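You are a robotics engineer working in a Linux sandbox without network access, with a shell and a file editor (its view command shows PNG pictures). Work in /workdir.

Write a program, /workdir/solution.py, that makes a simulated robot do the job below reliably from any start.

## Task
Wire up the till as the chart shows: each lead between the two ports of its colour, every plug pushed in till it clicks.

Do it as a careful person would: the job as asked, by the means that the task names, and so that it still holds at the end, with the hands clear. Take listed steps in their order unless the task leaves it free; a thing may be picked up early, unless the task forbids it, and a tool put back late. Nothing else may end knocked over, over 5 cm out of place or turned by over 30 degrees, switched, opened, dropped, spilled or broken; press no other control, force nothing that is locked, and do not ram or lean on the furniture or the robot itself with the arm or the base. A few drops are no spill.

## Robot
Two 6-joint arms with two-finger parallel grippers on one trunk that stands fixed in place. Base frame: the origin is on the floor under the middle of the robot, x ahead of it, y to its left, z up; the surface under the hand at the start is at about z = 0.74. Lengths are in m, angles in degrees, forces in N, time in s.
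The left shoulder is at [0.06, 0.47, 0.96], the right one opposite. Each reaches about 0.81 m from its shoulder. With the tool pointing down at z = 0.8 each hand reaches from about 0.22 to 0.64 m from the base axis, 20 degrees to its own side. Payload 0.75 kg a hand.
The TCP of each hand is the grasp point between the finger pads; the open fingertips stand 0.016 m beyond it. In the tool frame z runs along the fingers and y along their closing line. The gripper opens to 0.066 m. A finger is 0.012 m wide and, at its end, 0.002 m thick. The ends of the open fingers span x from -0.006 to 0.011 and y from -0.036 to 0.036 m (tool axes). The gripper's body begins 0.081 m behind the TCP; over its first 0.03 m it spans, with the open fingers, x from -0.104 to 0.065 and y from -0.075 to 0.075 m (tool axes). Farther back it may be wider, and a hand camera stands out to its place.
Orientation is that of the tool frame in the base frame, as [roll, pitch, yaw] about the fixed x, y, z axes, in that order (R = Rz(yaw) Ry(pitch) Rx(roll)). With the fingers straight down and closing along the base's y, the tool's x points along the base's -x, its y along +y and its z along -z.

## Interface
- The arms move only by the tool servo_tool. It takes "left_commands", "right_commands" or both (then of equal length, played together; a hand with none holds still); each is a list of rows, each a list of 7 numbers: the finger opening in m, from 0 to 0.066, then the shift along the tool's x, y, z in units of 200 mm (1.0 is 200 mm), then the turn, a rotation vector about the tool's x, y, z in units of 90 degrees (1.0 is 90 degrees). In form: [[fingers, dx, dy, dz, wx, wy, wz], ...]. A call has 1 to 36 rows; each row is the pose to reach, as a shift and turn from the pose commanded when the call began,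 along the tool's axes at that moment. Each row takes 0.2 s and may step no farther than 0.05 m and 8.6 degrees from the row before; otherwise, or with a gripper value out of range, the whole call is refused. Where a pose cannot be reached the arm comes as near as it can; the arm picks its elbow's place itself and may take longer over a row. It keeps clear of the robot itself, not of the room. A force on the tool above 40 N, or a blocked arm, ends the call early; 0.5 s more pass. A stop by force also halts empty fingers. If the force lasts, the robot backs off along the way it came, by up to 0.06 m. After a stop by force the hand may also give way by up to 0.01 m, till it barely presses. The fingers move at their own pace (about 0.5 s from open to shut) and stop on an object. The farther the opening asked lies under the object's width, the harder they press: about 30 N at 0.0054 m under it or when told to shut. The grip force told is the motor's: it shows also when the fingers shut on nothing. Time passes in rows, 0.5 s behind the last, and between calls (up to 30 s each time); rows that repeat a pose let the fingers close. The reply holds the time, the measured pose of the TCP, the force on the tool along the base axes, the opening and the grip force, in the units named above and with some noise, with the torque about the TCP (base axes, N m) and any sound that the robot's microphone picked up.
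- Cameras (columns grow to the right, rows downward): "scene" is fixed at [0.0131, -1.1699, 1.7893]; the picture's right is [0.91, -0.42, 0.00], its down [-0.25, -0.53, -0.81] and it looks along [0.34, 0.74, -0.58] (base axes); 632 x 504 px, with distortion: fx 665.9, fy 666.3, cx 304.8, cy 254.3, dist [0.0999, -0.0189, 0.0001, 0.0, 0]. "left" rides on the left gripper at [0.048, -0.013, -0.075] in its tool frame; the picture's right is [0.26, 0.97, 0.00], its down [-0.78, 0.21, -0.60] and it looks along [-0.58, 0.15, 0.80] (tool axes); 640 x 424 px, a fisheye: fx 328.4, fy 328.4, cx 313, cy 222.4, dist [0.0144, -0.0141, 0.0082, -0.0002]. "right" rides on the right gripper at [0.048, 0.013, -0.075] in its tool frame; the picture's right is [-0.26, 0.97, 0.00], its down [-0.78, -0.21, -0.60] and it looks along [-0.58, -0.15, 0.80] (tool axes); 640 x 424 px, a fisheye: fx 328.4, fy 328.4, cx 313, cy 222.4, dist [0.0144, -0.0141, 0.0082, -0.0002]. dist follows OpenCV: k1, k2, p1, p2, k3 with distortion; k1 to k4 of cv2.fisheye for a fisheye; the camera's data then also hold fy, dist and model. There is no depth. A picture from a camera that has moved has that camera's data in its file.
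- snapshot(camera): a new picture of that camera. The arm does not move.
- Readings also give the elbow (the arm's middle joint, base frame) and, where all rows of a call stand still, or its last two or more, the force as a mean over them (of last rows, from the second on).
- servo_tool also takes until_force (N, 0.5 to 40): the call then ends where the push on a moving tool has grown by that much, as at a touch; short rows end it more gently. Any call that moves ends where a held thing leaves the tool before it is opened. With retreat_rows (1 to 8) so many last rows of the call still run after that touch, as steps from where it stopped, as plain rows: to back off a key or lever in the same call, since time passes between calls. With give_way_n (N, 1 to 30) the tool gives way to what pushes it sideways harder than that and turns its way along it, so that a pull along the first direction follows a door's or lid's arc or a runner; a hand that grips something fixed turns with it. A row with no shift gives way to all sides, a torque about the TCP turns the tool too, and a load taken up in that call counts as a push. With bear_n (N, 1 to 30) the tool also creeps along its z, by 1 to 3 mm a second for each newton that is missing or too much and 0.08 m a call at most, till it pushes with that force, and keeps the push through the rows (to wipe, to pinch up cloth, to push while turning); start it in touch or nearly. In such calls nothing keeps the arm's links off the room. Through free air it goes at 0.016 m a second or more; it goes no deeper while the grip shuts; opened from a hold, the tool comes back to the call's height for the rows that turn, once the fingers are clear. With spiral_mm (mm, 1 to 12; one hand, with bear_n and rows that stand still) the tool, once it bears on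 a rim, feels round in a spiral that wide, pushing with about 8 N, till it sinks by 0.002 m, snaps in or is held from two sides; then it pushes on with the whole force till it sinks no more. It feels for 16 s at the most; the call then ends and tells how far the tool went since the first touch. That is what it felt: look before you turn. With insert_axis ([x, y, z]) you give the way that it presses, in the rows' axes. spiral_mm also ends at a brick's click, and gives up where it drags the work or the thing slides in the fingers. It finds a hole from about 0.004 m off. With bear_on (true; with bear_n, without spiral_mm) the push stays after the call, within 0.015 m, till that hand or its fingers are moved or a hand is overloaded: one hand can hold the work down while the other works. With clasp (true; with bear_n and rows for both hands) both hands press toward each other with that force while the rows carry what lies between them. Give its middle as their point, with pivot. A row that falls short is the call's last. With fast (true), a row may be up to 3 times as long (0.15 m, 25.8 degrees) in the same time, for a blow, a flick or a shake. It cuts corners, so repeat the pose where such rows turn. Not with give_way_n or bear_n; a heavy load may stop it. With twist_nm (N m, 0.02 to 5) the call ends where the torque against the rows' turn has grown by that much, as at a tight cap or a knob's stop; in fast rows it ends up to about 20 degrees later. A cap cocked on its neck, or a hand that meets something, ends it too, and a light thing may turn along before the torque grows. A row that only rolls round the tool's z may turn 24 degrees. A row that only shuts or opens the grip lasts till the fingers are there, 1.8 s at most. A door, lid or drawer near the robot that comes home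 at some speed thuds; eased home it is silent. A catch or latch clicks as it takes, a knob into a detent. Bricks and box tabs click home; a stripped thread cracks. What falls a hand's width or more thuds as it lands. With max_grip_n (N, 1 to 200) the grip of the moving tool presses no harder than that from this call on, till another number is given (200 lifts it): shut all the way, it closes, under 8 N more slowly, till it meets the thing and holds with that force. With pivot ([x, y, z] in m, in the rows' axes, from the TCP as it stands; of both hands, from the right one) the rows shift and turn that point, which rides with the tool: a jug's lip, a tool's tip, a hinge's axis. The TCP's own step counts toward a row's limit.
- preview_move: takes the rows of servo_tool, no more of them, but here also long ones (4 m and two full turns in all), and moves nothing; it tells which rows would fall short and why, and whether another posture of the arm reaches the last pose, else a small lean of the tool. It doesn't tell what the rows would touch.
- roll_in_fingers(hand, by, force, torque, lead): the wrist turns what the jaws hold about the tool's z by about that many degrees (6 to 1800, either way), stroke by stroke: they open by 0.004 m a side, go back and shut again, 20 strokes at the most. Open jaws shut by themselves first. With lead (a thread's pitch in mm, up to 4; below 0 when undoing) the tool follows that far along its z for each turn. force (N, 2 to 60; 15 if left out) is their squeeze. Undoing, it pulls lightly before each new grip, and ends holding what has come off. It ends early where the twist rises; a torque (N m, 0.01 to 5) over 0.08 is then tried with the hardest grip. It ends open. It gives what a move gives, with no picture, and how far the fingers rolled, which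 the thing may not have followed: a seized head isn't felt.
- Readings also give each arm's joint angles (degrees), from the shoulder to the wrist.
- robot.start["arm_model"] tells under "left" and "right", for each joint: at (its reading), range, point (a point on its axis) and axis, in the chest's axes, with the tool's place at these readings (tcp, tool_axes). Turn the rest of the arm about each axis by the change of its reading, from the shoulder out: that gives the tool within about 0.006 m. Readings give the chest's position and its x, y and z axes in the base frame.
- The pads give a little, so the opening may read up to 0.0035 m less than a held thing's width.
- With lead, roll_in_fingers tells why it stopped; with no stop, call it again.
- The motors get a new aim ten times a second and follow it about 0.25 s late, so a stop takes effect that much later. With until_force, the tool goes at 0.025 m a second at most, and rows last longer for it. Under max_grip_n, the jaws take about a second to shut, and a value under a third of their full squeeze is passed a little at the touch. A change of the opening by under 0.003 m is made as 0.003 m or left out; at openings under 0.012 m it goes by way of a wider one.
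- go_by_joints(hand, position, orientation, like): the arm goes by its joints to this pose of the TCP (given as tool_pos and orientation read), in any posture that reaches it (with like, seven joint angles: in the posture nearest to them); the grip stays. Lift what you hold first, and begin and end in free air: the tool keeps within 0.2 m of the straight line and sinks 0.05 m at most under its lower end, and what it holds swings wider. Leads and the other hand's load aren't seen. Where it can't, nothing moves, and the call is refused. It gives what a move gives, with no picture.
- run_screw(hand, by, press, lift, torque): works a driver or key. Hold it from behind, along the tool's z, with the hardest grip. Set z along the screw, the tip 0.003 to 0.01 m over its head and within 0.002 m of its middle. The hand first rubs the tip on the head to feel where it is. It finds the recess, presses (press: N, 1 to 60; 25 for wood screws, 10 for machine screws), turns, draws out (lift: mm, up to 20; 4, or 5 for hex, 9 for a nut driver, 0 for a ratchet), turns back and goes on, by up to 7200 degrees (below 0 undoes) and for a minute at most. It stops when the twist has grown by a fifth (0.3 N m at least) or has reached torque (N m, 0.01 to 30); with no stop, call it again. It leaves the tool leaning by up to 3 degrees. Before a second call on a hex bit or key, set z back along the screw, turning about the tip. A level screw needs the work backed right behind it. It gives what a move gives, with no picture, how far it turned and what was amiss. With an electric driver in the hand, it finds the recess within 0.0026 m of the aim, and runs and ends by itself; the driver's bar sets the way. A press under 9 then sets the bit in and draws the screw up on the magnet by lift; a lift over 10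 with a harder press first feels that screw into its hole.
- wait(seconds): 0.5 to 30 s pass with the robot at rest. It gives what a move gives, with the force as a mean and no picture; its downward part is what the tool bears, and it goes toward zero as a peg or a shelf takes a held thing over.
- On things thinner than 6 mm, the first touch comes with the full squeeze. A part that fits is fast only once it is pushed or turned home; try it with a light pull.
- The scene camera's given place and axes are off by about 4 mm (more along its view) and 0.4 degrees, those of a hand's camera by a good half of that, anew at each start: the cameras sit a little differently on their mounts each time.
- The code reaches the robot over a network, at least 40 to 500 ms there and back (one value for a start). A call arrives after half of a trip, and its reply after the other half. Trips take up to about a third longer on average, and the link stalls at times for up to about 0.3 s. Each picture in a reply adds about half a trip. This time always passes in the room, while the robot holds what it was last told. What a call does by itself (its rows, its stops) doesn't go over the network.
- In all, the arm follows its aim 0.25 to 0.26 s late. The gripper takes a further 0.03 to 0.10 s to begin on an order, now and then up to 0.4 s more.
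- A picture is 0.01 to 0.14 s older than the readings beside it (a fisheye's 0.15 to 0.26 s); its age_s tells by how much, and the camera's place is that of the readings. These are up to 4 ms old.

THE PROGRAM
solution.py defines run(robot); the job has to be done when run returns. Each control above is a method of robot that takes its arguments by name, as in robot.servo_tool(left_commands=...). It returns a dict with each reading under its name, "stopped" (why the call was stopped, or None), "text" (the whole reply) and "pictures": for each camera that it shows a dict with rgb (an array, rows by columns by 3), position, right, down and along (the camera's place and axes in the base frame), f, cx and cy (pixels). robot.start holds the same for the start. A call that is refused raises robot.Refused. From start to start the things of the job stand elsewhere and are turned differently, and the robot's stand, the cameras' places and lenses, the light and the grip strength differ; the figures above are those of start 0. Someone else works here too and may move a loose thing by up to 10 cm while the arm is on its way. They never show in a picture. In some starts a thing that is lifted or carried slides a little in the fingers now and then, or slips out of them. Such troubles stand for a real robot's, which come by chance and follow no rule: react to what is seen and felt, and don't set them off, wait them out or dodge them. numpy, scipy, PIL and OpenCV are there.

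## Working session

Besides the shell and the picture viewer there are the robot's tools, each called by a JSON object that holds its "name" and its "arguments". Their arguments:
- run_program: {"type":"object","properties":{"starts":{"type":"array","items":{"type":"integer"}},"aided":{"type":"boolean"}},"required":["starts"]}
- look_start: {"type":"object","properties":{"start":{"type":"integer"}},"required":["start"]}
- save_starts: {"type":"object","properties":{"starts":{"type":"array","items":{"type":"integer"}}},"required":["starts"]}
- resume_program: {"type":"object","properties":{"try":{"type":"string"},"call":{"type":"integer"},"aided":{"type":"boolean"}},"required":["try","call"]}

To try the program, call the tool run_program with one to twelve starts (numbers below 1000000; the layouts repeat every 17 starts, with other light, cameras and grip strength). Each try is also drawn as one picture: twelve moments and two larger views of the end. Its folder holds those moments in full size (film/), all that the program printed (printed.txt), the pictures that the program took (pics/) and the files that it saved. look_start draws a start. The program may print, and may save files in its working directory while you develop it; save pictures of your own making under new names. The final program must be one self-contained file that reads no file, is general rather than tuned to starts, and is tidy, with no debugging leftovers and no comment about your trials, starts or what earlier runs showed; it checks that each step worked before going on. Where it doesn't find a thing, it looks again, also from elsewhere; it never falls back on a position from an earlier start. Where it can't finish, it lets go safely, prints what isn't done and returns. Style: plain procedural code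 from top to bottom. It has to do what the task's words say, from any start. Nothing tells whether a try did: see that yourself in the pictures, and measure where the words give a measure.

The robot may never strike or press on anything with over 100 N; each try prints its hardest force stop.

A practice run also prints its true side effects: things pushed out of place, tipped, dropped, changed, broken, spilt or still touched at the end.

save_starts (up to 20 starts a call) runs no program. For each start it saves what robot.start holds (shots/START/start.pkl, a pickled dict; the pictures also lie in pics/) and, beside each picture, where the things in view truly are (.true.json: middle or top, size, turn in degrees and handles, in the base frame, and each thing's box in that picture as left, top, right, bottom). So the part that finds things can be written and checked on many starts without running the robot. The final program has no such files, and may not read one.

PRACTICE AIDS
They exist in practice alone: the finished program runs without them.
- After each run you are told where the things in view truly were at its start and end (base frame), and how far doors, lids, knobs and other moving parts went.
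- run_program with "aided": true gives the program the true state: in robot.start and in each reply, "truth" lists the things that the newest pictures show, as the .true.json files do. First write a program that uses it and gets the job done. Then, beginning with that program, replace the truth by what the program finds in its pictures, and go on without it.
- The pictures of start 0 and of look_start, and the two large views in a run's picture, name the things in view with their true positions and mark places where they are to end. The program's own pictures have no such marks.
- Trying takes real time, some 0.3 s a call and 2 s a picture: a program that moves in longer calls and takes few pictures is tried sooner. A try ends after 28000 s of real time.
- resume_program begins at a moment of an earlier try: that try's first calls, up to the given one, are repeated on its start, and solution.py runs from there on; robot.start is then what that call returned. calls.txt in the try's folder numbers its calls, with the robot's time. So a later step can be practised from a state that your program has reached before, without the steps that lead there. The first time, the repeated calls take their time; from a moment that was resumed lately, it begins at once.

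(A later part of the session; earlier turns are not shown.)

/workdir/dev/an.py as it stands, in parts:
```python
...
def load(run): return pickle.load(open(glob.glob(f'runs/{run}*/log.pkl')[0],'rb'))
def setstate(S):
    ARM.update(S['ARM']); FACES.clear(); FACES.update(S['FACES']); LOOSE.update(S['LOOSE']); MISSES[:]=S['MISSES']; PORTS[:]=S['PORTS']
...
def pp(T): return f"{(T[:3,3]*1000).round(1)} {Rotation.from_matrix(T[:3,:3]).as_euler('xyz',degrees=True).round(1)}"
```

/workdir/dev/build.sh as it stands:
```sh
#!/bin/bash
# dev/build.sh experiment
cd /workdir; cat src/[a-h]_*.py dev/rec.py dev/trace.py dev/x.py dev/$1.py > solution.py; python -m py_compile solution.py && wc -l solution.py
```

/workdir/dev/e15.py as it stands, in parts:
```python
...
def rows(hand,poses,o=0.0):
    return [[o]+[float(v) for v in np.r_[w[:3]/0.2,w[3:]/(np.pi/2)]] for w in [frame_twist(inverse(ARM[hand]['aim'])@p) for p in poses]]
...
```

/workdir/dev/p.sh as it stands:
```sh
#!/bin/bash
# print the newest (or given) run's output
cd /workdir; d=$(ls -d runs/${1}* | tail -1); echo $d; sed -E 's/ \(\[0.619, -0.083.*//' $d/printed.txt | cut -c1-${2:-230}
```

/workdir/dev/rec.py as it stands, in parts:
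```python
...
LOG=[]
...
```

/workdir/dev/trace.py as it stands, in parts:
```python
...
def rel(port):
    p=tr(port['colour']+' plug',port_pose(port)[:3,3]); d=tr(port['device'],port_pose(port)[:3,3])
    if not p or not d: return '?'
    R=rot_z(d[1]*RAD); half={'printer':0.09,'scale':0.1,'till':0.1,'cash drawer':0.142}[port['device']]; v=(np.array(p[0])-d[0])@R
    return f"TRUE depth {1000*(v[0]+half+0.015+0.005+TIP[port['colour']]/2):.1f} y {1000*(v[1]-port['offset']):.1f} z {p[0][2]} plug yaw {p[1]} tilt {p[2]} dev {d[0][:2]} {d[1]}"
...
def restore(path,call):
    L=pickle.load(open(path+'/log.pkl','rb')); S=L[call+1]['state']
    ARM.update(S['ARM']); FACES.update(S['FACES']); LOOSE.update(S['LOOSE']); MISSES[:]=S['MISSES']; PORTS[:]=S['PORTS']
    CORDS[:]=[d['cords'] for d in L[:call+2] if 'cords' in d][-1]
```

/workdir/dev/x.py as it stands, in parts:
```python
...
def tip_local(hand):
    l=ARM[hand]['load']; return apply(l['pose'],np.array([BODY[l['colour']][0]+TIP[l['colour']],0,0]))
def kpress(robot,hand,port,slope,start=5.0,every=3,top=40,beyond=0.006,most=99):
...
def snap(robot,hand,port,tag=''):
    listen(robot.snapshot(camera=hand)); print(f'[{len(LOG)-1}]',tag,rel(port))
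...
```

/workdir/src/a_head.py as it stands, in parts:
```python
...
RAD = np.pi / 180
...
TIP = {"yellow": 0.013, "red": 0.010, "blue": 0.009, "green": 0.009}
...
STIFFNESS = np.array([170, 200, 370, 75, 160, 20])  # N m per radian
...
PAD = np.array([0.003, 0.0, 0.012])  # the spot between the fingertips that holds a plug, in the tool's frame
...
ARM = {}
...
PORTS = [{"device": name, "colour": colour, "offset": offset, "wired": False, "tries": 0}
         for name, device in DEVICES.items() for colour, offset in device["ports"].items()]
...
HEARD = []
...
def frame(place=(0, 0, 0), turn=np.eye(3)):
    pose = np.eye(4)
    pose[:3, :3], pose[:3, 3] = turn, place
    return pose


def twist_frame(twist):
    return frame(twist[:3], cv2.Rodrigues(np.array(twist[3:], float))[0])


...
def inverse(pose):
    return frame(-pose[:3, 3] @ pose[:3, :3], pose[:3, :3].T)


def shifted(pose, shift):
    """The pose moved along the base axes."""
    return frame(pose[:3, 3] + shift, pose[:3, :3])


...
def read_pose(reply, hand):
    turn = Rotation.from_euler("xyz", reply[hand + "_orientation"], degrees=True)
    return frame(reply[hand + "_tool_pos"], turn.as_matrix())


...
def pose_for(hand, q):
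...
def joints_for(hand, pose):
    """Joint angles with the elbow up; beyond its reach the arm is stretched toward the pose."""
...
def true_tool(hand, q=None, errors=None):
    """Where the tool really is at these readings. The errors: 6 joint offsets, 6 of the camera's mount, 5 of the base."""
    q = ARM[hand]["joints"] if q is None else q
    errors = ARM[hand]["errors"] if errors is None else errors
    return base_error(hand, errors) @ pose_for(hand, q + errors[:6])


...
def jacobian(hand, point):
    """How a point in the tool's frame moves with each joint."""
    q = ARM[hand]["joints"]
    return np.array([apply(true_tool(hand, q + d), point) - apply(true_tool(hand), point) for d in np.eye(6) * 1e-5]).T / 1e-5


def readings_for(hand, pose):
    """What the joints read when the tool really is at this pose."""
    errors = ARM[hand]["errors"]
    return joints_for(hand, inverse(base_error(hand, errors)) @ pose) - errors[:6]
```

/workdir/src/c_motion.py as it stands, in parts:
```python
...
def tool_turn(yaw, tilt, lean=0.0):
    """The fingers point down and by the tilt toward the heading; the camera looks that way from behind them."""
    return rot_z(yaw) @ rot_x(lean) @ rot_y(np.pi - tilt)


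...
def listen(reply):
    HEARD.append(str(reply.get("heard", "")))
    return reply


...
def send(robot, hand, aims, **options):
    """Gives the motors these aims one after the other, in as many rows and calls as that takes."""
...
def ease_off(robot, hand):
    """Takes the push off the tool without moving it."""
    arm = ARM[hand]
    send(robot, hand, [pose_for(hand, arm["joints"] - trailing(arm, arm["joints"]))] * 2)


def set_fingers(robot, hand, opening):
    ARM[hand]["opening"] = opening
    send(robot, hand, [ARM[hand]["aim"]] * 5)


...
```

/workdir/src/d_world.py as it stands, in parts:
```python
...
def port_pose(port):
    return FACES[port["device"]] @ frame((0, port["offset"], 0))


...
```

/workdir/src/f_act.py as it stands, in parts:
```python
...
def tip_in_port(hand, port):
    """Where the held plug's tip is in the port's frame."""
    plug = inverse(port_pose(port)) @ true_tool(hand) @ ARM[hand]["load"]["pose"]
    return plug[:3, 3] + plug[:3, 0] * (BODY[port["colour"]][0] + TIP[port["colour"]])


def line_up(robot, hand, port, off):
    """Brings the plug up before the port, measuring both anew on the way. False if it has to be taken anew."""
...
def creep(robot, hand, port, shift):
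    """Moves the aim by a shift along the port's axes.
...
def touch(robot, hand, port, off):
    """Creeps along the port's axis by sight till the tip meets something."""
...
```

```bash
cd /workdir; dev/p.sh | tail -n +12; ls runs/029_start0/pics | tail -40 | grep png | tr '\n' ' '
```

```text
[20] push 9.0 down 0.8 tip [ 2.8 -0.4  0.5] F [ 9. -0. -2.] |21|
[21] push 10.5 down 1.1 tip [ 3.3 -0.5  0.6] F [11. -1. -2.] |23|
[22] push 12.0 down 1.4 tip [ 3.7 -0.4  0.6] F [10.  3. -4.] |20| TRUE depth 4.0 y -1.0 z 0.785 plug yaw 0.0 tilt 91 dev [0.582, 0.152] 0.0
[26] open TRUE depth 4.0 y -1.0 z 0.785 plug yaw 0.0 tilt 91 dev [0.582, 0.152] 0.0
err [-0.4 -0.5  0.2]
[32] front TRUE depth 4.0 y -1.0 z 0.785 plug yaw 0.0 tilt 91 dev [0.582, 0.152] 0.0
w 0.0118
[34] shut TRUE depth 4.0 y -1.0 z 0.785 plug yaw 0.0 tilt 91 dev [0.582, 0.152] 0.0
[35] push 3.0 down 0.0 tip [ 3.8 -0.1 -0.1] F [ 1.  3. -1.] |12|
[36] push 4.5 down 0.0 tip [ 3.8 -0.1 -0. ] F [3. 2. 1.] |14| TRUE depth 4.0 y 0.0 z 0.785 plug yaw 0.0 tilt 91 dev [0.582, 0.152] 0.0
[38] push 6.0 down 0.7 tip [ 3.8 -0.2 -0.1] F [ 4.  1. -0.] |16|
[39] push 7.5 down 1.8 tip [ 3.8 -0.2 -0.2] F [ 4.  4. -3.] |15| TRUE depth 4.0 y 0.0 z 0.785 plug yaw 0.0 tilt 91 dev [0.582, 0.152] 0.0
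[41] push 9.0 down 2.8 tip [ 3.9 -0.3 -0.2] F [ 2.  7. -4.] |13|
[42] push 10.5 down 3.8 tip [ 3.9 -0.2 -0.3] F [ 2.  9. -5.] |14| TRUE depth 4.0 y 0.0 z 0.785 plug yaw 0.0 tilt 91 dev [0.582, 0.152] 0.0
[44] push 12.0 down 4.9 tip [ 4.1 -0.4 -0.3] F [ 5.  8. -7.] |17|
[45] push 13.5 down 5.9 tip [ 4.1 -0.3 -0.4] F [10.  3. -5.] |22| TRUE depth 4.0 y 0.0 z 0.785 plug yaw 0.0 tilt 91 dev [0.582, 0.152] 0.0
[47] push 15.0 down 7.0 tip [ 4.  -0.3 -0.5] F [11.  4. -7.] |22|
[48] push 16.5 down 8.0 tip [ 4.2 -0.3 -0.5] F [10.  6. -8.] |22| TRUE depth 5.0 y 0.0 z 0.785 plug yaw 0.0 tilt 91 dev [0.582, 0.152] 0.0
[50] push 18.0 down 9.1 tip [ 4.6 -0.3 -0.5] F [ 14.   4. -10.] |26|
[51] push 19.5 down 10.1 tip [ 4.7 -0.1 -0.6] F [ 14.   5. -10.] |27| TRUE depth 5.0 y -1.0 z 0.784 plug yaw 0.0 tilt 92 dev [0.582, 0.152] 0.0
[53] push 21.0 down 11.2 tip [ 4.9 -0.1 -1. ] F [ 13.   7. -10.] |26|
[54] push 22.5 down 12.2 tip [ 4.9 -0.1 -1. ] F [ 15.   6. -11.] |28| TRUE depth 5.0 y -1.0 z 0.784 plug yaw 0.0 tilt 93 dev [0.582, 0.152] 0.0
[56] push 24.0 down 13.3 tip [ 5.  -0.  -1.2] F [ 14.   8. -13.] |28|
[57] push 25.5 down 14.3 tip [ 5.2 -0.1 -1.5] F [ 15.  10. -14.] |29| TRUE depth 5.0 y -1.0 z 0.784 plug yaw 0.0 tilt 93 dev [0.582, 0.152] 0.0
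[59] push 27.0 down 15.4 tip [ 5.4 -0.2 -1.9] F [ 21.   3. -12.] |33|
[60] push 28.5 down 16.4 tip [ 5.6 -0.3 -2.1] F [ 23.   2. -15.] |37| TRUE depth 5.0 y -1.0 z 0.783 plug yaw 0.0 tilt 95 dev [0.582, 0.152] 0.0
291_left.png 294_left.png 296_left.png 315_left.png 318_left.png 324_left.png 326_left.png 330_left.png 333_left.png 336_left.png 339_left.png 342_left.png 345_left.png 348_left.png 351_left.png 354_left.png 
```

```bash
cd /workdir; cat >> dev/x.py <<'EOF'
def wpress(robot,hand,port,slope,start=5.0,every=3,top=40,beyond=0.006,most=99,w=4,wfrom=9,cycles=1,inc=1.5):
    arm, inward, colour = ARM[hand], port_pose(port)[:3, 0], port["colour"]
    tip = tip_local(hand); ax=port_pose(port)[:3,:3]
    first, push, depths, moved = tip_in_port(hand, port)[0], 1.5, [0.0], 0.0
    HEARD.clear(); down=0
    for k in range(40):
        more = inc if moved < 0.0005 else 0.0
        push += more
        d=min(most,max(0,slope*(push-start)))-down; down+=d
        step = readings_for(hand, shifted(true_tool(hand), inward * moved)) - arm["joints"]
        q=joints_for(hand,arm['aim'])+step + (more * inward+[0,0,-d]) @ jacobian(hand, tip) / STIFFNESS
        send(robot,hand,[pose_for(hand,q+np.eye(6)[5]*a*RAD) for a in (([w,w,-w,-w]*cycles+[0,0]) if push>wfrom else [0,0])])
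        t=tip_in_port(hand,port)
        moved = max(0, t[0] - first - depths[-1]); depths.append(depths[-1] + moved)
        s=f'[{len(LOG)-1}] push {push:.1f} down {down:.1f} tip {(t*1000).round(1)} F {((FREE[0]-arm["force"])@ax).round(0)} |{np.linalg.norm(arm["force"]):.0f}| w {arm["width"]}'
        done=any("snap" in x for x in HEARD) or t[0] > TIP[colour] + beyond or np.linalg.norm(arm["force"]) > 37 or push>=top or t[2]<-0.012
        if k%every==every-1 or done:
            listen(robot.snapshot(camera=hand)); s+=' '+rel(port)
        print(s)
        if done: return
def regrip_front(robot,hand,port,along=0.008,high=0.0005,tilt=25):
    arm=ARM[hand]
    plug=port_pose(port)@frame((tip_in_port(hand,port)[0]-0.015-TIP[port['colour']],0,0))
    ease_off(robot,hand); set_fingers(robot,hand,arm['width']+0.012); snap(robot,hand,port,'open')
    R=tool_turn(0,tilt*RAD); pose=plug@frame(np.array([along,0,high])-R@PAD,R)
    for _ in range(8):
        e=(pose-true_tool(hand))[:3,3]@port_pose(port)[:3,:3]
        if e[0]<0.0007: break
        creep(robot,hand,port,[np.clip(0.5*e[0],0.001,0.004),*(0.6*e[1:])])
    print('err',(e*1000).round(1))
    set_fingers(robot,hand,0.0); print('w',arm['width']); snap(robot,hand,port,'shut')
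    arm['load']['pose']=inverse(true_tool(hand))@plug
EOF
cat > dev/e21.py <<'EOF'
def main(robot):
    restore('/workdir/runs/013_start0',249)
    hand='left'; port=[p for p in PORTS if p['device']=='printer' and p['colour']=='red'][0]; arm=ARM[hand]
    arm.setdefault('force',np.zeros(3))
    off=np.zeros(2); line_up(robot,hand,port,off); touch(robot,hand,port,off)
    kpress(robot,hand,port,0.2,top=12,every=9)
    regrip_front(robot,hand,port)
    wpress(robot,hand,port,0.7,start=5,every=2,most=12,w=5,wfrom=11)
EOF
dev/build.sh e21
```

```text
1521 solution.py
```

{"name": "resume_program", "arguments": {"try": "013_start0", "call": 249, "aided": true}}

```text
start 0: the program ran to its end; ended at 572 s after 54 calls; force stops 0; side effects: till red lead b is still touched; picture: runs/030_start0/film.png
truly, at the start (base frame, m): yellow lead middle [0.45, 0.235, 0.743]; yellow plug middle [0.405, 0.101, 0.746], turned 164.0 degrees; yellow plug middle [0.451, 0.087, 0.746], turned 164.0 degrees; red lead middle [0.376, 0.342, 0.743]; red plug middle [0.338, 0.202, 0.746], turned 174.0 degrees; red plug middle [0.386, 0.197, 0.746], turned 175.0 degrees; blue lead middle [0.28, -0.233, 0.743]; blue plug middle [0.259, -0.089, 0.746], turned -1.0 degrees; blue plug middle [0.307, -0.09, 0.746], turned -1.0 degrees; green lead middle [0.364, -0.125, 0.743]; green plug middle [0.276, -0.01, 0.746], turned 26.0 degrees; green plug middle [0.319, 0.011, 0.746], turned 26.0 degrees; receipt printer middle [0.582, 0.152, 0.807], turned -90.0 degrees; till computer middle [0.619, -0.083, 0.868], turned -90.0 degrees
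truly, at the end (base frame, m): yellow lead middle [0.45, 0.235, 0.743]; yellow plug middle [0.405, 0.101, 0.746], turned 164.0 degrees; yellow plug middle [0.451, 0.087, 0.746], turned 164.0 degrees; red lead middle [0.322, 0.204, 0.75]; red plug middle [0.369, 0.088, 0.746], turned -125.0 degrees; red plug middle [0.475, 0.151, 0.784], turned -89.0 degrees; blue lead middle [0.275, -0.233, 0.743]; blue plug middle [0.259, -0.089, 0.746], turned -1.0 degrees; blue plug middle [0.305, -0.091, 0.747], turned -3.0 degrees; green lead middle [0.334, -0.17, 0.743]; green plug middle [0.279, -0.013, 0.746], turned 28.0 degrees; green plug middle [0.379, -0.265, 0.746], turned 180.0 degrees; receipt printer middle [0.582, 0.152, 0.807], turned -90.0 degrees; till computer middle [0.619, -0.083, 0.868], turned -90.0 degrees; cash drawer middle [0.638, 0.382, 0.785], turned -91.0 degrees; counter scale middle [0.572, -0.367, 0.788], turned -115.0 degrees
d left -4.1,0.4,-0.1(0.1) -1.4,-0.3,0.4(0.2) -0.6,0.0,0.3(0.3) 0.2,-0.3,0.2(-0.3) 0.6,-0.2,0.1(1.2) 0.9,-0.4,0.1(2.2) => None
[16] push 3.0 down 0.0 tip [ 1.7 -0.2  0. ] F [ 4. -2. -2.] |17|
[17] push 3.0 down 0.0 tip [ 2.1 -0.3  0. ] F [ 5. -1. -1.] |17|
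[18] push 4.5 down 0.0 tip [ 2.1 -0.3  0.3] F [ 7. -2. -2.] |19|
[19] push 6.0 down 0.2 tip [ 2.6 -0.2  0.2] F [ 6. -1. -2.] |18|
[20] push 7.5 down 0.5 tip [ 3.2 -0.4  0. ] F [ 8. -1. -4.] |21|
[21] push 7.5 down 0.5 tip [ 3.4 -0.4  0. ] F [ 9. -0. -2.] |20|
[22] push 9.0 down 0.8 tip [ 4.1 -0.2  0.2] F [ 9.  1. -3.] |21|
[23] push 9.0 down 0.8 tip [ 4.3 -0.3  0.1] F [ 9.  2. -5.] |21|
[24] push 10.5 down 1.1 tip [ 4.4 -0.3  0.2] F [ 9.  3. -5.] |20| TRUE depth 4.0 y -1.0 z 0.784 plug yaw 0.0 tilt 91 dev [0.582, 0.152] 0.0
[26] push 12.0 down 1.4 tip [ 4.6 -0.4 -0.3] F [13.  1. -3.] |24| TRUE depth 4.0 y -1.0 z 0.784 plug yaw 0.0 tilt 91 dev [0.582, 0.152] 0.0
[30] open TRUE depth 5.0 y -1.0 z 0.784 plug yaw 0.0 tilt 91 dev [0.582, 0.152] 0.0
err [ 0.3  0.  -0.5]
w 0.0118
[36] shut TRUE depth 5.0 y -1.0 z 0.784 plug yaw 0.0 tilt 91 dev [0.582, 0.152] 0.0
[37] push 3.0 down 0.0 tip [ 4.7 -0.2 -0.1] F [ 3. -0. -3.] |16| w 0.0118
[38] push 4.5 down 0.0 tip [ 4.5 -0.2 -0. ] F [ 3.  2. -2.] |14| w 0.0118 TRUE depth 5.0 y 0.0 z 0.784 plug yaw 0.0 tilt 92 dev [0.582, 0.152] 0.0
[40] push 6.0 down 0.7 tip [ 4.6 -0.2 -0.1] F [ 2.  4. -1.] |12| w 0.0118
[41] push 7.5 down 1.8 tip [ 4.7 -0.3 -0.1] F [ 5.  4. -5.] |17| w 0.0118 TRUE depth 5.0 y -1.0 z 0.784 plug yaw 0.0 tilt 92 dev [0.582, 0.152] 0.0
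[43] push 9.0 down 2.8 tip [ 4.8 -0.3 -0.1] F [ 5.  4. -6.] |17| w 0.0118
[44] push 10.5 down 3.8 tip [ 4.8 -0.4 -0.2] F [10.  0. -6.] |22| w 0.0118 TRUE depth 5.0 y -1.0 z 0.784 plug yaw 0.0 tilt 92 dev [0.582, 0.152] 0.0
[46] push 12.0 down 4.9 tip [ 5.5 -0.3 -0.1] F [ 6.  4. -4.] |17| w 0.0118
[47] push 12.0 down 4.9 tip [ 5.8 -0.4 -0.2] F [ 7.  5. -5.] |18| w 0.0118 TRUE depth 6.0 y -1.0 z 0.784 plug yaw 0.0 tilt 92 dev [0.582, 0.152] 0.0
[49] push 13.5 down 5.9 tip [ 6.5 -0.6 -0.4] F [ 6.  7. -6.] |17| w 0.0118
[50] push 13.5 down 5.9 tip [ 7.3 -0.6 -0.6] F [ 7.  7. -7.] |19| w 0.0118 TRUE depth 7.0 y -1.0 z 0.784 plug yaw 0.0 tilt 93 dev [0.582, 0.152] 0.0
[52] push 13.5 down 5.9 tip [ 8.2 -0.5 -0.7] F [ 9.  3. -7.] |21| w 0.0118
   [53] !! stopped=None heard=snap []
[53] push 13.5 down 5.9 tip [ 8.7 -0.7 -0.9] F [ 6.  7. -7.] |18| w 0.0118 TRUE depth 8.0 y -1.0 z 0.784 plug yaw 0.0 tilt 93 dev [0.582, 0.152] 0.0
```

```bash
cd /workdir; cat > dev/e22.py <<'EOF'
def main(robot):
    restore('/workdir/runs/013_start0',147)
    hand='right'; port=[p for p in PORTS if p['device']=='scale'][0]; arm=ARM[hand]
    arm.setdefault('force',np.zeros(3))
    off=np.zeros(2); line_up(robot,hand,port,off); touch(robot,hand,port,off)
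    wpress(robot,hand,port,0.3,start=5,every=2,most=4,w=5,wfrom=7)
EOF
dev/build.sh e22
```

```text
1519 solution.py
```

{"name": "resume_program", "arguments": {"try": "013_start0", "call": 147, "aided": true}}

```text
start 0: the program ran to its end; ended at 370 s after 37 calls; force stops 0; side effects: till green lead b is still touched; picture: runs/031_start0/film.png
truly, at the start (base frame, m): yellow lead middle [0.45, 0.235, 0.743]; yellow plug middle [0.405, 0.101, 0.746], turned 164.0 degrees; yellow plug middle [0.451, 0.087, 0.746], turned 164.0 degrees; red lead middle [0.376, 0.342, 0.743]; red plug middle [0.338, 0.202, 0.746], turned 174.0 degrees; red plug middle [0.386, 0.197, 0.746], turned 175.0 degrees; blue lead middle [0.28, -0.233, 0.743]; blue plug middle [0.259, -0.089, 0.746], turned -1.0 degrees; blue plug middle [0.307, -0.09, 0.746], turned -1.0 degrees; green lead middle [0.364, -0.125, 0.743]; green plug middle [0.276, -0.01, 0.746], turned 26.0 degrees; green plug middle [0.319, 0.011, 0.746], turned 26.0 degrees; receipt printer middle [0.582, 0.152, 0.807], turned -90.0 degrees; till computer middle [0.619, -0.083, 0.868], turned -90.0 degrees
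truly, at the end (base frame, m): yellow lead middle [0.45, 0.235, 0.743]; yellow plug middle [0.405, 0.101, 0.746], turned 164.0 degrees; yellow plug middle [0.451, 0.087, 0.746], turned 164.0 degrees; red lead middle [0.376, 0.342, 0.743]; red plug middle [0.338, 0.202, 0.746], turned 174.0 degrees; red plug middle [0.386, 0.197, 0.746], turned 175.0 degrees; blue lead middle [0.275, -0.233, 0.743]; blue plug middle [0.259, -0.089, 0.746], turned -1.0 degrees; blue plug middle [0.305, -0.091, 0.747], turned -3.0 degrees; green lead middle [0.353, -0.185, 0.75]; green plug middle [0.278, -0.013, 0.746], turned 28.0 degrees; green plug middle [0.489, -0.268, 0.783], turned -114.0 degrees; counter scale middle [0.572, -0.368, 0.788], turned -115.0 degrees; till computer middle [0.619, -0.083, 0.868], turned -90.0 degrees; wiring chart middle [0.86, -0.424, 0.873], turned -86.0 degrees; cash drawer middle [0.638, 0.382, 0.785], turned -91.0 degrees
[3]    check_load -> True [-0.2  0.4 14.1] tilt 21.3 side False firm True w 0.0198
[3]    check_port -> True [ 509.3 -280.3  784.9] [  0.    0.  -24.3] tip [-37.4   0.3   7.5]
[5]    check_load -> True [-0.2  0.4 14. ] tilt 20.6 side False firm True w 0.0198
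[5]    check_port -> True [ 508.3 -279.3  785.4] [  0.    0.  -24.9] tip [-25.7   0.5   0.8]
[14]    TOUCH scale green right -6.0,0.7,0.0(0.6) -4.0,0.6,0.4(-0.1) -3.0,-0.1,-0.1(0.1) -2.2,-0.2,-0.1(-0.3) -1.1,-0.3,-0.6(0.5) -0.5,0.4,-0.5(2.1) => None
[15] push 3.0 down 0.0 tip [-0.3  0.4 -0.5] F [ 3.  1. -0.] |13| w 0.0198
[16] push 4.5 down 0.0 tip [-0.   0.5 -0.5] F [ 3. -1. -0.] |12| w 0.0198 TRUE depth 0.7 y -0.2 z 0.784 plug yaw -24.0 tilt 92 dev [0.572, -0.367] -25.0
[18] push 6.0 down 0.3 tip [ 0.4  0.4 -0.7] F [ 3. -0.  1.] |12| w 0.0198
[19] push 7.5 down 0.8 tip [ 2.1 -0.3 -0.7] F [ 3. -7.  1.] |9| w 0.0198 TRUE depth 3.0 y -0.2 z 0.784 plug yaw -24.0 tilt 92 dev [0.572, -0.367] -25.0
[21] push 7.5 down 0.8 tip [ 2.6 -0.1 -0.9] F [ 5. -3.  1.] |12| w 0.0198
[22] push 7.5 down 0.8 tip [ 2.9  0.4 -0.9] F [ 5. -3.  1.] |12| w 0.0198 TRUE depth 4.3 y -0.7 z 0.784 plug yaw -24.0 tilt 92 dev [0.572, -0.367] -25.0
[24] push 9.0 down 1.2 tip [ 3.6  0.5 -1.4] F [  3. -11.  -1.] |9| w 0.0198
[25] push 9.0 down 1.2 tip [ 4.   0.5 -1.6] F [  3. -10.  -1.] |9| w 0.0198 TRUE depth 5.2 y -0.3 z 0.784 plug yaw -25.0 tilt 94 dev [0.572, -0.367] -25.0
[27] push 10.5 down 1.6 tip [ 4.5  0.3 -1.7] F [ 6. -5. -1.] |13| w 0.0198
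[28] push 12.0 down 2.1 tip [ 5.5  0.5 -1.6] F [  5. -10.  -2.] |12| w 0.0198 TRUE depth 6.1 y 0.1 z 0.783 plug yaw -25.0 tilt 94 dev [0.572, -0.367] -25.0
[30] push 12.0 down 2.1 tip [ 6.6  0.2 -1.4] F [ 6. -7. -2.] |12| w 0.0198
[31] push 12.0 down 2.1 tip [ 7.4  0.4 -1.4] F [ 6. -7.  0.] |12| w 0.0198 TRUE depth 7.0 y 0.6 z 0.783 plug yaw -24.0 tilt 95 dev [0.572, -0.368] -25.0
[33] push 12.0 down 2.1 tip [ 8.3  0.5 -1.1] F [ 8. -1. -1.] |16| w 0.0198
[34] push 12.0 down 2.1 tip [ 9.6  0.8 -0.7] F [ 5. -7. -4.] |13| w 0.0198 TRUE depth 7.0 y 0.6 z 0.783 plug yaw -25.0 tilt 95 dev [0.572, -0.368] -25.0
   [36] !! stopped=None heard=snap []
[36] push 12.0 down 2.1 tip [10.4  0.3 -0. ] F [ 7. -7. -3.] |14| w 0.0198 TRUE depth 7.0 y 0.6 z 0.783 plug yaw -24.0 tilt 95 dev [0.572, -0.368] -25.0
```

```bash
cd /workdir; dev/p.sh
```

```text
runs/031_start0
[3]    check_load -> True [-0.2  0.4 14.1] tilt 21.3 side False firm True w 0.0198
[3]    check_port -> True [ 509.3 -280.3  784.9] [  0.    0.  -24.3] tip [-37.4   0.3   7.5]
[5]    check_load -> True [-0.2  0.4 14. ] tilt 20.6 side False firm True w 0.0198
[5]    check_port -> True [ 508.3 -279.3  785.4] [  0.    0.  -24.9] tip [-25.7   0.5   0.8]
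[14]    TOUCH scale green right -6.0,0.7,0.0(0.6) -4.0,0.6,0.4(-0.1) -3.0,-0.1,-0.1(0.1) -2.2,-0.2,-0.1(-0.3) -1.1,-0.3,-0.6(0.5) -0.5,0.4,-0.5(2.1) => None
[15] push 3.0 down 0.0 tip [-0.3  0.4 -0.5] F [ 3.  1. -0.] |13| w 0.0198
[16] push 4.5 down 0.0 tip [-0.   0.5 -0.5] F [ 3. -1. -0.] |12| w 0.0198 TRUE depth 0.7 y -0.2 z 0.784 plug yaw -24.0 tilt 92 dev [0.572, -0.367] -25.0
[18] push 6.0 down 0.3 tip [ 0.4  0.4 -0.7] F [ 3. -0.  1.] |12| w 0.0198
[19] push 7.5 down 0.8 tip [ 2.1 -0.3 -0.7] F [ 3. -7.  1.] |9| w 0.0198 TRUE depth 3.0 y -0.2 z 0.784 plug yaw -24.0 tilt 92 dev [0.572, -0.367] -25.0
[21] push 7.5 down 0.8 tip [ 2.6 -0.1 -0.9] F [ 5. -3.  1.] |12| w 0.0198
[22] push 7.5 down 0.8 tip [ 2.9  0.4 -0.9] F [ 5. -3.  1.] |12| w 0.0198 TRUE depth 4.3 y -0.7 z 0.784 plug yaw -24.0 tilt 92 dev [0.572, -0.367] -25.0
[24] push 9.0 down 1.2 tip [ 3.6  0.5 -1.4] F [  3. -11.  -1.] |9| w 0.0198
[25] push 9.0 down 1.2 tip [ 4.   0.5 -1.6] F [  3. -10.  -1.] |9| w 0.0198 TRUE depth 5.2 y -0.3 z 0.784 plug yaw -25.0 tilt 94 dev [0.572, -0.367] -25.0
[27] push 10.5 down 1.6 tip [ 4.5  0.3 -1.7] F [ 6. -5. -1.] |13| w 0.0198
[28] push 12.0 down 2.1 tip [ 5.5  0.5 -1.6] F [  5. -10.  -2.] |12| w 0.0198 TRUE depth 6.1 y 0.1 z 0.783 plug yaw -25.0 tilt 94 dev [0.572, -0.367] -25.0
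[30] push 12.0 down 2.1 tip [ 6.6  0.2 -1.4] F [ 6. -7. -2.] |12| w 0.0198
[31] push 12.0 down 2.1 tip [ 7.4  0.4 -1.4] F [ 6. -7.  0.] |12| w 0.0198 TRUE depth 7.0 y 0.6 z 0.783 plug yaw -24.0 tilt 95 dev [0.572, -0.368] -25.0
[33] push 12.0 down 2.1 tip [ 8.3  0.5 -1.1] F [ 8. -1. -1.] |16| w 0.0198
[34] push 12.0 down 2.1 tip [ 9.6  0.8 -0.7] F [ 5. -7. -4.] |13| w 0.0198 TRUE depth 7.0 y 0.6 z 0.783 plug yaw -25.0 tilt 95 dev [0.572, -0.368] -25.0
   [36] !! stopped=None heard=snap []
[36] push 12.0 down 2.1 tip [10.4  0.3 -0. ] F [ 7. -7. -3.] |14| w 0.0198 TRUE depth 7.0 y 0.6 z 0.783 plug yaw -24.0 tilt 95 dev [0.572, -0.368] -25.0
```

```bash
cd /workdir; cat dev/lib.py; cat > dev/t41.py <<'EOF'
exec(open('dev/an.py').read())
def dump(run,a,b):
    L=load(run); setstate(L[a]['state'])
    for i in range(a,b+1):
        d=L[i]
        if d['call']!='servo_tool': print(i,d['call']); continue
        h=list(d['kw'])[0].split('_')[0]; T=read_pose(d,h); rows=np.array(d['kw'][h+'_commands'])
        aim0=d['state']['ARM'][h]['aim']; aim1=aim0@twist_frame(np.r_[rows[-1,1:4]*0.2,rows[-1,4:]*np.pi/2])
        print(i,h,len(rows),'rows o',rows[-1,0],pp(T),'q',(joints_for(h,T)/RAD).round(1),'aimq',(joints_for(h,aim1)/RAD).round(1),'F',d[h+'_ft_force'],[l[:230] for l in d['text'].split('\n') if 'reach' in l or 'stopped' in l or 'commanded' in l])
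dump(sys.argv[1],int(sys.argv[2]),int(sys.argv[3]))
EOF
python dev/t41.py 025_start1 520 528; echo; python dev/t41.py 025_start6 80 93;  echo; python dev/t41.py 025_start6 262 274; echo;  python dev/t41.py 025_start3 505 509;  python dev/t41.py 025_start3 538 540;  python dev/t41.py 025_start3 570 572
```

```text
import pickle, time, json, glob, sys
for _f in sorted(glob.glob('/workdir/src/[a-h]_*.py')): exec(compile(open(_f).read(),_f,'exec'))
np.set_printoptions(precision=4,suppress=True,linewidth=200)
def draw(view,rgb,plugs=(),ports=()):
    im=np.ascontiguousarray(rgb[:,:,::-1])
    for p in plugs:
        loc=inverse(view['camera'])@p['pose']
        for part in plug_points(p['colour']):
            cv2.polylines(im,[cv2.convexHull(np.int32(to_pixels(view['lens'],apply(loc,part))*8))],True,(255,255,0) if p.get('on_side') else (255,0,255),1,cv2.LINE_AA,3)
    for T in ports:
        P=np.array([[0,a*PLATE[0],b*PLATE[1]] for a,b in((1,1),(1,-1),(-1,-1),(-1,1))])
        cv2.polylines(im,[np.int32(to_pixels(view['lens'],apply(inverse(view['camera'])@T,P))*8)],True,(255,255,255),1,cv2.LINE_AA,3)
    return im
def sheet(ims,name='out/a.png',c=3):
    ims=list(ims)
    while len(ims)%c: ims.append(ims[0]*0)
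    cv2.imwrite(name,np.vstack([np.hstack(ims[i:i+c]) for i in range(0,len(ims),c)]))
520 snapshot
521 right 5 rows o 0.020999999999999998 [341.8 -69.7 774.5] [179.9  34.  150.3] q [ 67.9  45.7  82.8 -38.6  62.7 119.2] aimq [ 67.9  46.3  82.2 -38.5  63.1 118.9] F [-5.6, -13.9, 2.7] []
522 snapshot
523 right 34 rows o 0.020999999999999998 [353.6 -73.8 773.9] [-177.9   35.    87.5] q [ 59.   70.3  32.7 -14.8 108.9 151.4] aimq [  38.1   58.1   62.    33.7   81.1 -125.8] F [-14.2, -23.2, 4.1] ['right hand out of reach, approached as far as the arm can: row 12 (row 12: joint 2 at its end (1 is at the shoulder); short by 0.003 m and 6.0 degrees)']
524 right 2 rows o 0.020999999999999998 [353.6 -73.8 773.7] [-178.2   35.    87. ] q [ 59.   70.3  32.7 -14.8 108.8 151.8] aimq [ 59.2  71.1  33.1 -14.7 108.6 151.3] F [0.2, 0.5, 3.7] []
525 right 6 rows o 0.020999999999999998 [354.2 -68.3 786. ] [-178.9   34.3   86.1] q [ 59.2  70.4  30.  -14.7 110.8 152.1] aimq [ 60.2  75.1  11.9 -16.  122.  148.4] F [-12.6, -22.7, 3.0] ['right hand out of reach, approached as far as the arm can: row 3 (row 3: joint 2 at its end (1 is at the shoulder); short by 0.013 m and 0.0 degrees)']
526 right 2 rows o 0.020999999999999998 [354.3 -68.1 786.1] [-178.9   34.2   86.1] q [ 59.2  70.3  30.  -14.7 110.7 152.1] aimq [ 59.4  68.2  29.6 -14.8 110.8 152. ] F [-11.4, -21.1, 3.0] []
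527 right 6 rows o 0.020999999999999998 [354.1 -68.2 786.2] [-178.9   34.3   86.1] q [ 59.2  70.4  30.  -14.7 110.8 152.1] aimq [ 60.4  73.8  11.9 -15.9 122.5 149. ] F [-6.8, -11.9, 2.5] ['right hand out of reach, approached as far as the arm can: row 2 (row 2: joint 2 at its end (1 is at the shoulder); short by 0.012 m and 2.0 degrees)']
528 right 2 rows o 0.020999999999999998 [354.1 -68.2 786.1] [-178.9   34.3   86.1] q [ 59.2  70.4  30.  -14.7 110.8 152.1] aimq [ 59.4  68.2  29.6 -14.8 110.8 152. ] F [-5.6, -10.8, 2.2] []

80 snapshot
81 left 6 rows o 0.025 [476.8 128.  770.6] [158.6  11.4  96.4] q [ 42.7  39.9  91.7 -19.8  27.3 -22.8] aimq [ 42.6  41.2  91.8 -20.5  26.5 -21.8] F [-13.5, 11.3, 14.1] []
82 left 3 rows o 0.025 [479.4 126.7 768.2] [158.   12.1  96.6] q [ 42.6  40.4  91.6 -20.9  26.1 -21.4] aimq [ 42.5  41.9  91.3 -20.6  26.3 -20.8] F [-17.0, 12.1, 23.2] []
83 left 3 rows o 0.025 [479.6 127.5 767.3] [157.9  11.7  96.6] q [ 42.7  40.5  91.5 -21.4  26.4 -21. ] aimq [ 42.6  42.8  91.3 -20.2  27.  -21.2] F [-12.8, 9.7, 26.6] []
84 left 3 rows o 0.025 [475.1 128.1 758.7] [158.8  11.   95.8] q [ 42.7  41.3  91.7 -20.3  26.3 -22.8] aimq [ 42.6  43.6  92.1 -19.3  27.1 -22.2] F [-2.4, 0.6, 6.2] ['stopped in row 3 (left hand): the force on the tool passed its limit at 50 N (the readings are from after the stop); the commanded pose is now the measured one']
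85 left 2 rows o 0.025 [474.9 128.2 758.8] [158.8  11.   95.8] q [ 42.8  41.3  91.7 -20.3  26.2 -22.8] aimq [ 42.6  41.9  92.1 -20.2  26.3 -22.9] F [5.3, -6.0, 8.0] []
86 left 6 rows o 0.025 [461.  134.8 796.7] [158.6  11.2  95.9] q [ 43.4  34.4  96.2 -19.4  28.5 -23.2] aimq [ 43.6  32.9  96.7 -19.3  28.6 -23.4] F [8.8, -9.3, -8.0] []
87 left 11 rows o 0.025 [456.7 150.2 818.3] [169.2  22.   96.7] q [ 35.6  29.7  99.9  17.8  28.6 -59.6] aimq [ 35.4  28.3 100.1  18.2  28.6 -60.2] F [9.8, -8.4, -5.3] []
88 snapshot
89 left 5 rows o 0.031 [471.6 131.6 781.5] [169.6  17.7  97.6] q [ 37.7  38.3  91.1   9.2  31.1 -50.2] aimq [ 38.   39.4  90.7   8.3  30.9 -49.6] F [-15.4, 12.5, 10.2] []
90 snapshot
91 left 7 rows o 0.031 [473.9 130.4 780.1] [170.2  17.   98.7] q [ 37.8  39.1  89.5   8.   32.6 -48.1] aimq [ 38.2  43.4  86.7   8.2  30.6 -49.3] F [-1.1, 1.0, 7.8] ['stopped in row 4 (left hand): the force on the tool passed its limit at 47 N (the readings are from after the stop); the commanded pose is now the measured one']
92 left 2 rows o 0.031 [473.8 130.4 780.2] [170.2  17.   98.7] q [ 37.8  39.1  89.5   8.   32.6 -48.1] aimq [ 37.9  39.7  89.1   8.1  32.3 -48. ] F [-6.1, 5.2, 10.9] []
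93 left 6 rows o 0.031 [466.5 142.7 818.4] [169.3  17.3  98.3] q [ 37.3  32.4  93.5   7.3  34.5 -48.1] aimq [ 37.2  31.   93.5   7.5  35.5 -47.7] F [10.2, -8.1, -5.9] []

262 left 5 rows o 0.025 [479.1 121.7 774.7] [-180.    33.9  100.1] q [ 30.8  41.9  90.8  49.3  33.8 -87.7] aimq [ 30.7  42.8  91.2  49.4  33.4 -88.1] F [-0.6, 0.7, 8.3] []
263 snapshot
264 left 7 rows o 0.025 [485.7 111.3 770.5] [179.5  34.7 100. ] q [ 31.4  43.8  88.2  49.9  33.4 -87.6] aimq [ 32.   45.9  87.7  49.9  32.4 -87.4] F [-22.5, 18.5, 24.5] []
265 left 3 rows o 0.025 [485.2 108.9 769.8] [179.8  34.9 100.5] q [ 31.7  44.   88.   50.3  33.2 -87.3] aimq [ 32.2  46.6  87.2  50.   32.2 -87.4] F [1.1, -1.4, 4.0] ['stopped in row 2 (left hand): the force on the tool passed its limit at 42 N (the readings are from after the stop); the commanded pose is now the measured one']
266 left 2 rows o 0.025 [485.2 108.8 770.1] [179.8  35.  100.5] q [ 31.6  44.   88.1  50.5  33.2 -87.5] aimq [ 31.8  44.6  87.6  50.4  33.  -87.2] F [-9.0, 6.2, 7.8] []
267 left 6 rows o 0.025 [481.6 134.5 805.1] [179.5  35.1 100.2] q [ 29.1  37.2  93.2  49.   35.6 -87.8] aimq [ 29.4  35.9  93.6  48.9  35.3 -87.2] F [9.8, -5.9, -7.1] []
268 left 10 rows o 0.031 [462.7 140.9 818.1] [169.   22.   96.1] q [ 36.1  31.2  97.2  17.   29.6 -58.8] aimq [ 35.9  29.6  97.5  17.4  29.5 -59.1] F [10.6, -7.9, -4.8] []
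269 snapshot
270 left 12 rows o 0.031 [476.5 148.9 807.6] [179.4  38.9 100. ] q [ 26.8  35.4  98.2  59.   35.4 -99.6] aimq [ 26.6  36.   98.9  59.6  35.6 -99.9] F [1.7, -1.6, 3.7] []
271 left 5 rows o 0.031 [484.3 122.  776.1] [179.5  39.3 100.2] q [  29.2   42.2   92.7   61.8   33.3 -100.3] aimq [  29.8   43.6   91.9   62.2   32.8 -100.6] F [-16.6, 15.0, 13.8] []
272 snapshot
273 left 7 rows o 0.031 [491.5 103.1 774.7] [178.3  40.9  99.1] q [  30.5   44.5   89.1   63.4   32.9 -100.9] aimq [  30.8   46.7   88.8   62.3   32.4 -100. ] F [2.7, -2.0, 4.2] ['stopped in row 6 (left hand): the force on the tool passed its limit at 40 N (the readings are from after the stop); the commanded pose is now the measured one']
274 left 2 rows o 0.031 [491.1 103.4 774.7] [178.6  40.8  99.5] q [  30.5   44.4   89.2   63.2   32.9 -100.4] aimq [  30.7   45.1   88.7   63.4   32.7 -100.8] F [-4.5, 3.3, 9.2] []

505 snapshot
506 right 7 rows o 0.027 [ 224.3 -103.6  757.6] [-171.2    0.6  109.1] q [ 63.   34.5 102.3   7.4  50.2 128.9] aimq [ 63.4  35.3 102.3   6.9  50.  129.1] F [-0.6, 1.2, 4.0] []
507 right 3 rows o 0.027 [ 224.7 -103.7  755.6] [-171.3    0.7  109.2] q [ 63.1  34.8 102.2   7.2  50.  128.9] aimq [ 63.7  35.8 101.9   7.   49.4 129.1] F [0.0, -2.8, 11.1] []
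508 right 3 rows o 0.027 [ 224.7 -103.7  755.6] [-171.3    0.7  109.2] q [ 63.1  34.8 102.2   7.2  50.  128.9] aimq [ 64.   36.3 101.7   6.8  49.  129.3] F [-0.5, -2.9, 11.7] ["right hand out of reach, approached as far as the arm can: row 1 (row 1: the arm would meet the robot's body; short by 0.004 m and 0.0 degrees)"]
509 right 2 rows o 0.027 [ 224.7 -103.7  755.6] [-171.3    0.7  109.2] q [ 63.1  34.8 102.2   7.2  50.  128.9] aimq [ 63.2  35.3 101.8   7.2  49.8 128.8] F [0.0, -3.3, 10.9] []
538 left 3 rows o 0.031 [226.  -99.6 758.8] [-169.9    9.2  107.6] q [70.3 57.8 55.  12.2 58.9 -8.5] aimq [70.4 59.  54.3 12.2 58.6 -8.3] F [-6.3, 21.3, 8.8] []
539 left 3 rows o 0.031 [ 226.2 -101.1  758.8] [-169.8    9.4  107.8] q [70.3 58.  54.7 12.3 58.8 -8.4] aimq [70.4 59.5 53.9 12.2 58.5 -8.2] F [-9.1, 27.6, 13.4] []
540 left 3 rows o 0.031 [ 226.3 -101.3  758.8] [-169.8    9.4  107.8] q [70.3 58.1 54.6 12.3 58.9 -8.4] aimq [70.5 59.9 53.9 12.1 58.4 -8.3] F [-7.9, 26.4, 13.4] ["left hand out of reach, approached as far as the arm can: row 1 (row 1: the arm would meet the robot's body; short by 0.003 m and 0.0 degrees)"]
570 right 6 rows o 0.031 [224.7 -97.5 758.8] [170.8  14.  -74.6] q [ 58.2  31.5 110.   26.8  39.  -69.4] aimq [ 58.5  31.6 110.2  26.6  38.2 -69.1] F [-3.3, -6.8, 4.6] []
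571 right 3 rows o 0.031 [224.1 -96.3 758.1] [171.   14.2 -74.5] q [ 58.3  31.6 110.   27.1  38.6 -69.6] aimq [ 58.6  32.2 110.7  26.9  37.7 -69.3] F [-1.2, -3.7, 3.5] ["right hand out of reach, approached as far as the arm can: row 1 (row 1: the arm would meet the robot's body; short by 0.005 m and 0.0 degrees)"]
572 right 2 rows o 0.031 [223.7 -96.6 757.5] [171.   14.1 -74.5] q [ 58.4  31.6 110.1  27.   38.5 -69.5] aimq [ 58.5  32.1 110.4  27.1  38.4 -69.7] F [-1.9, -3.9, 3.1] []
```

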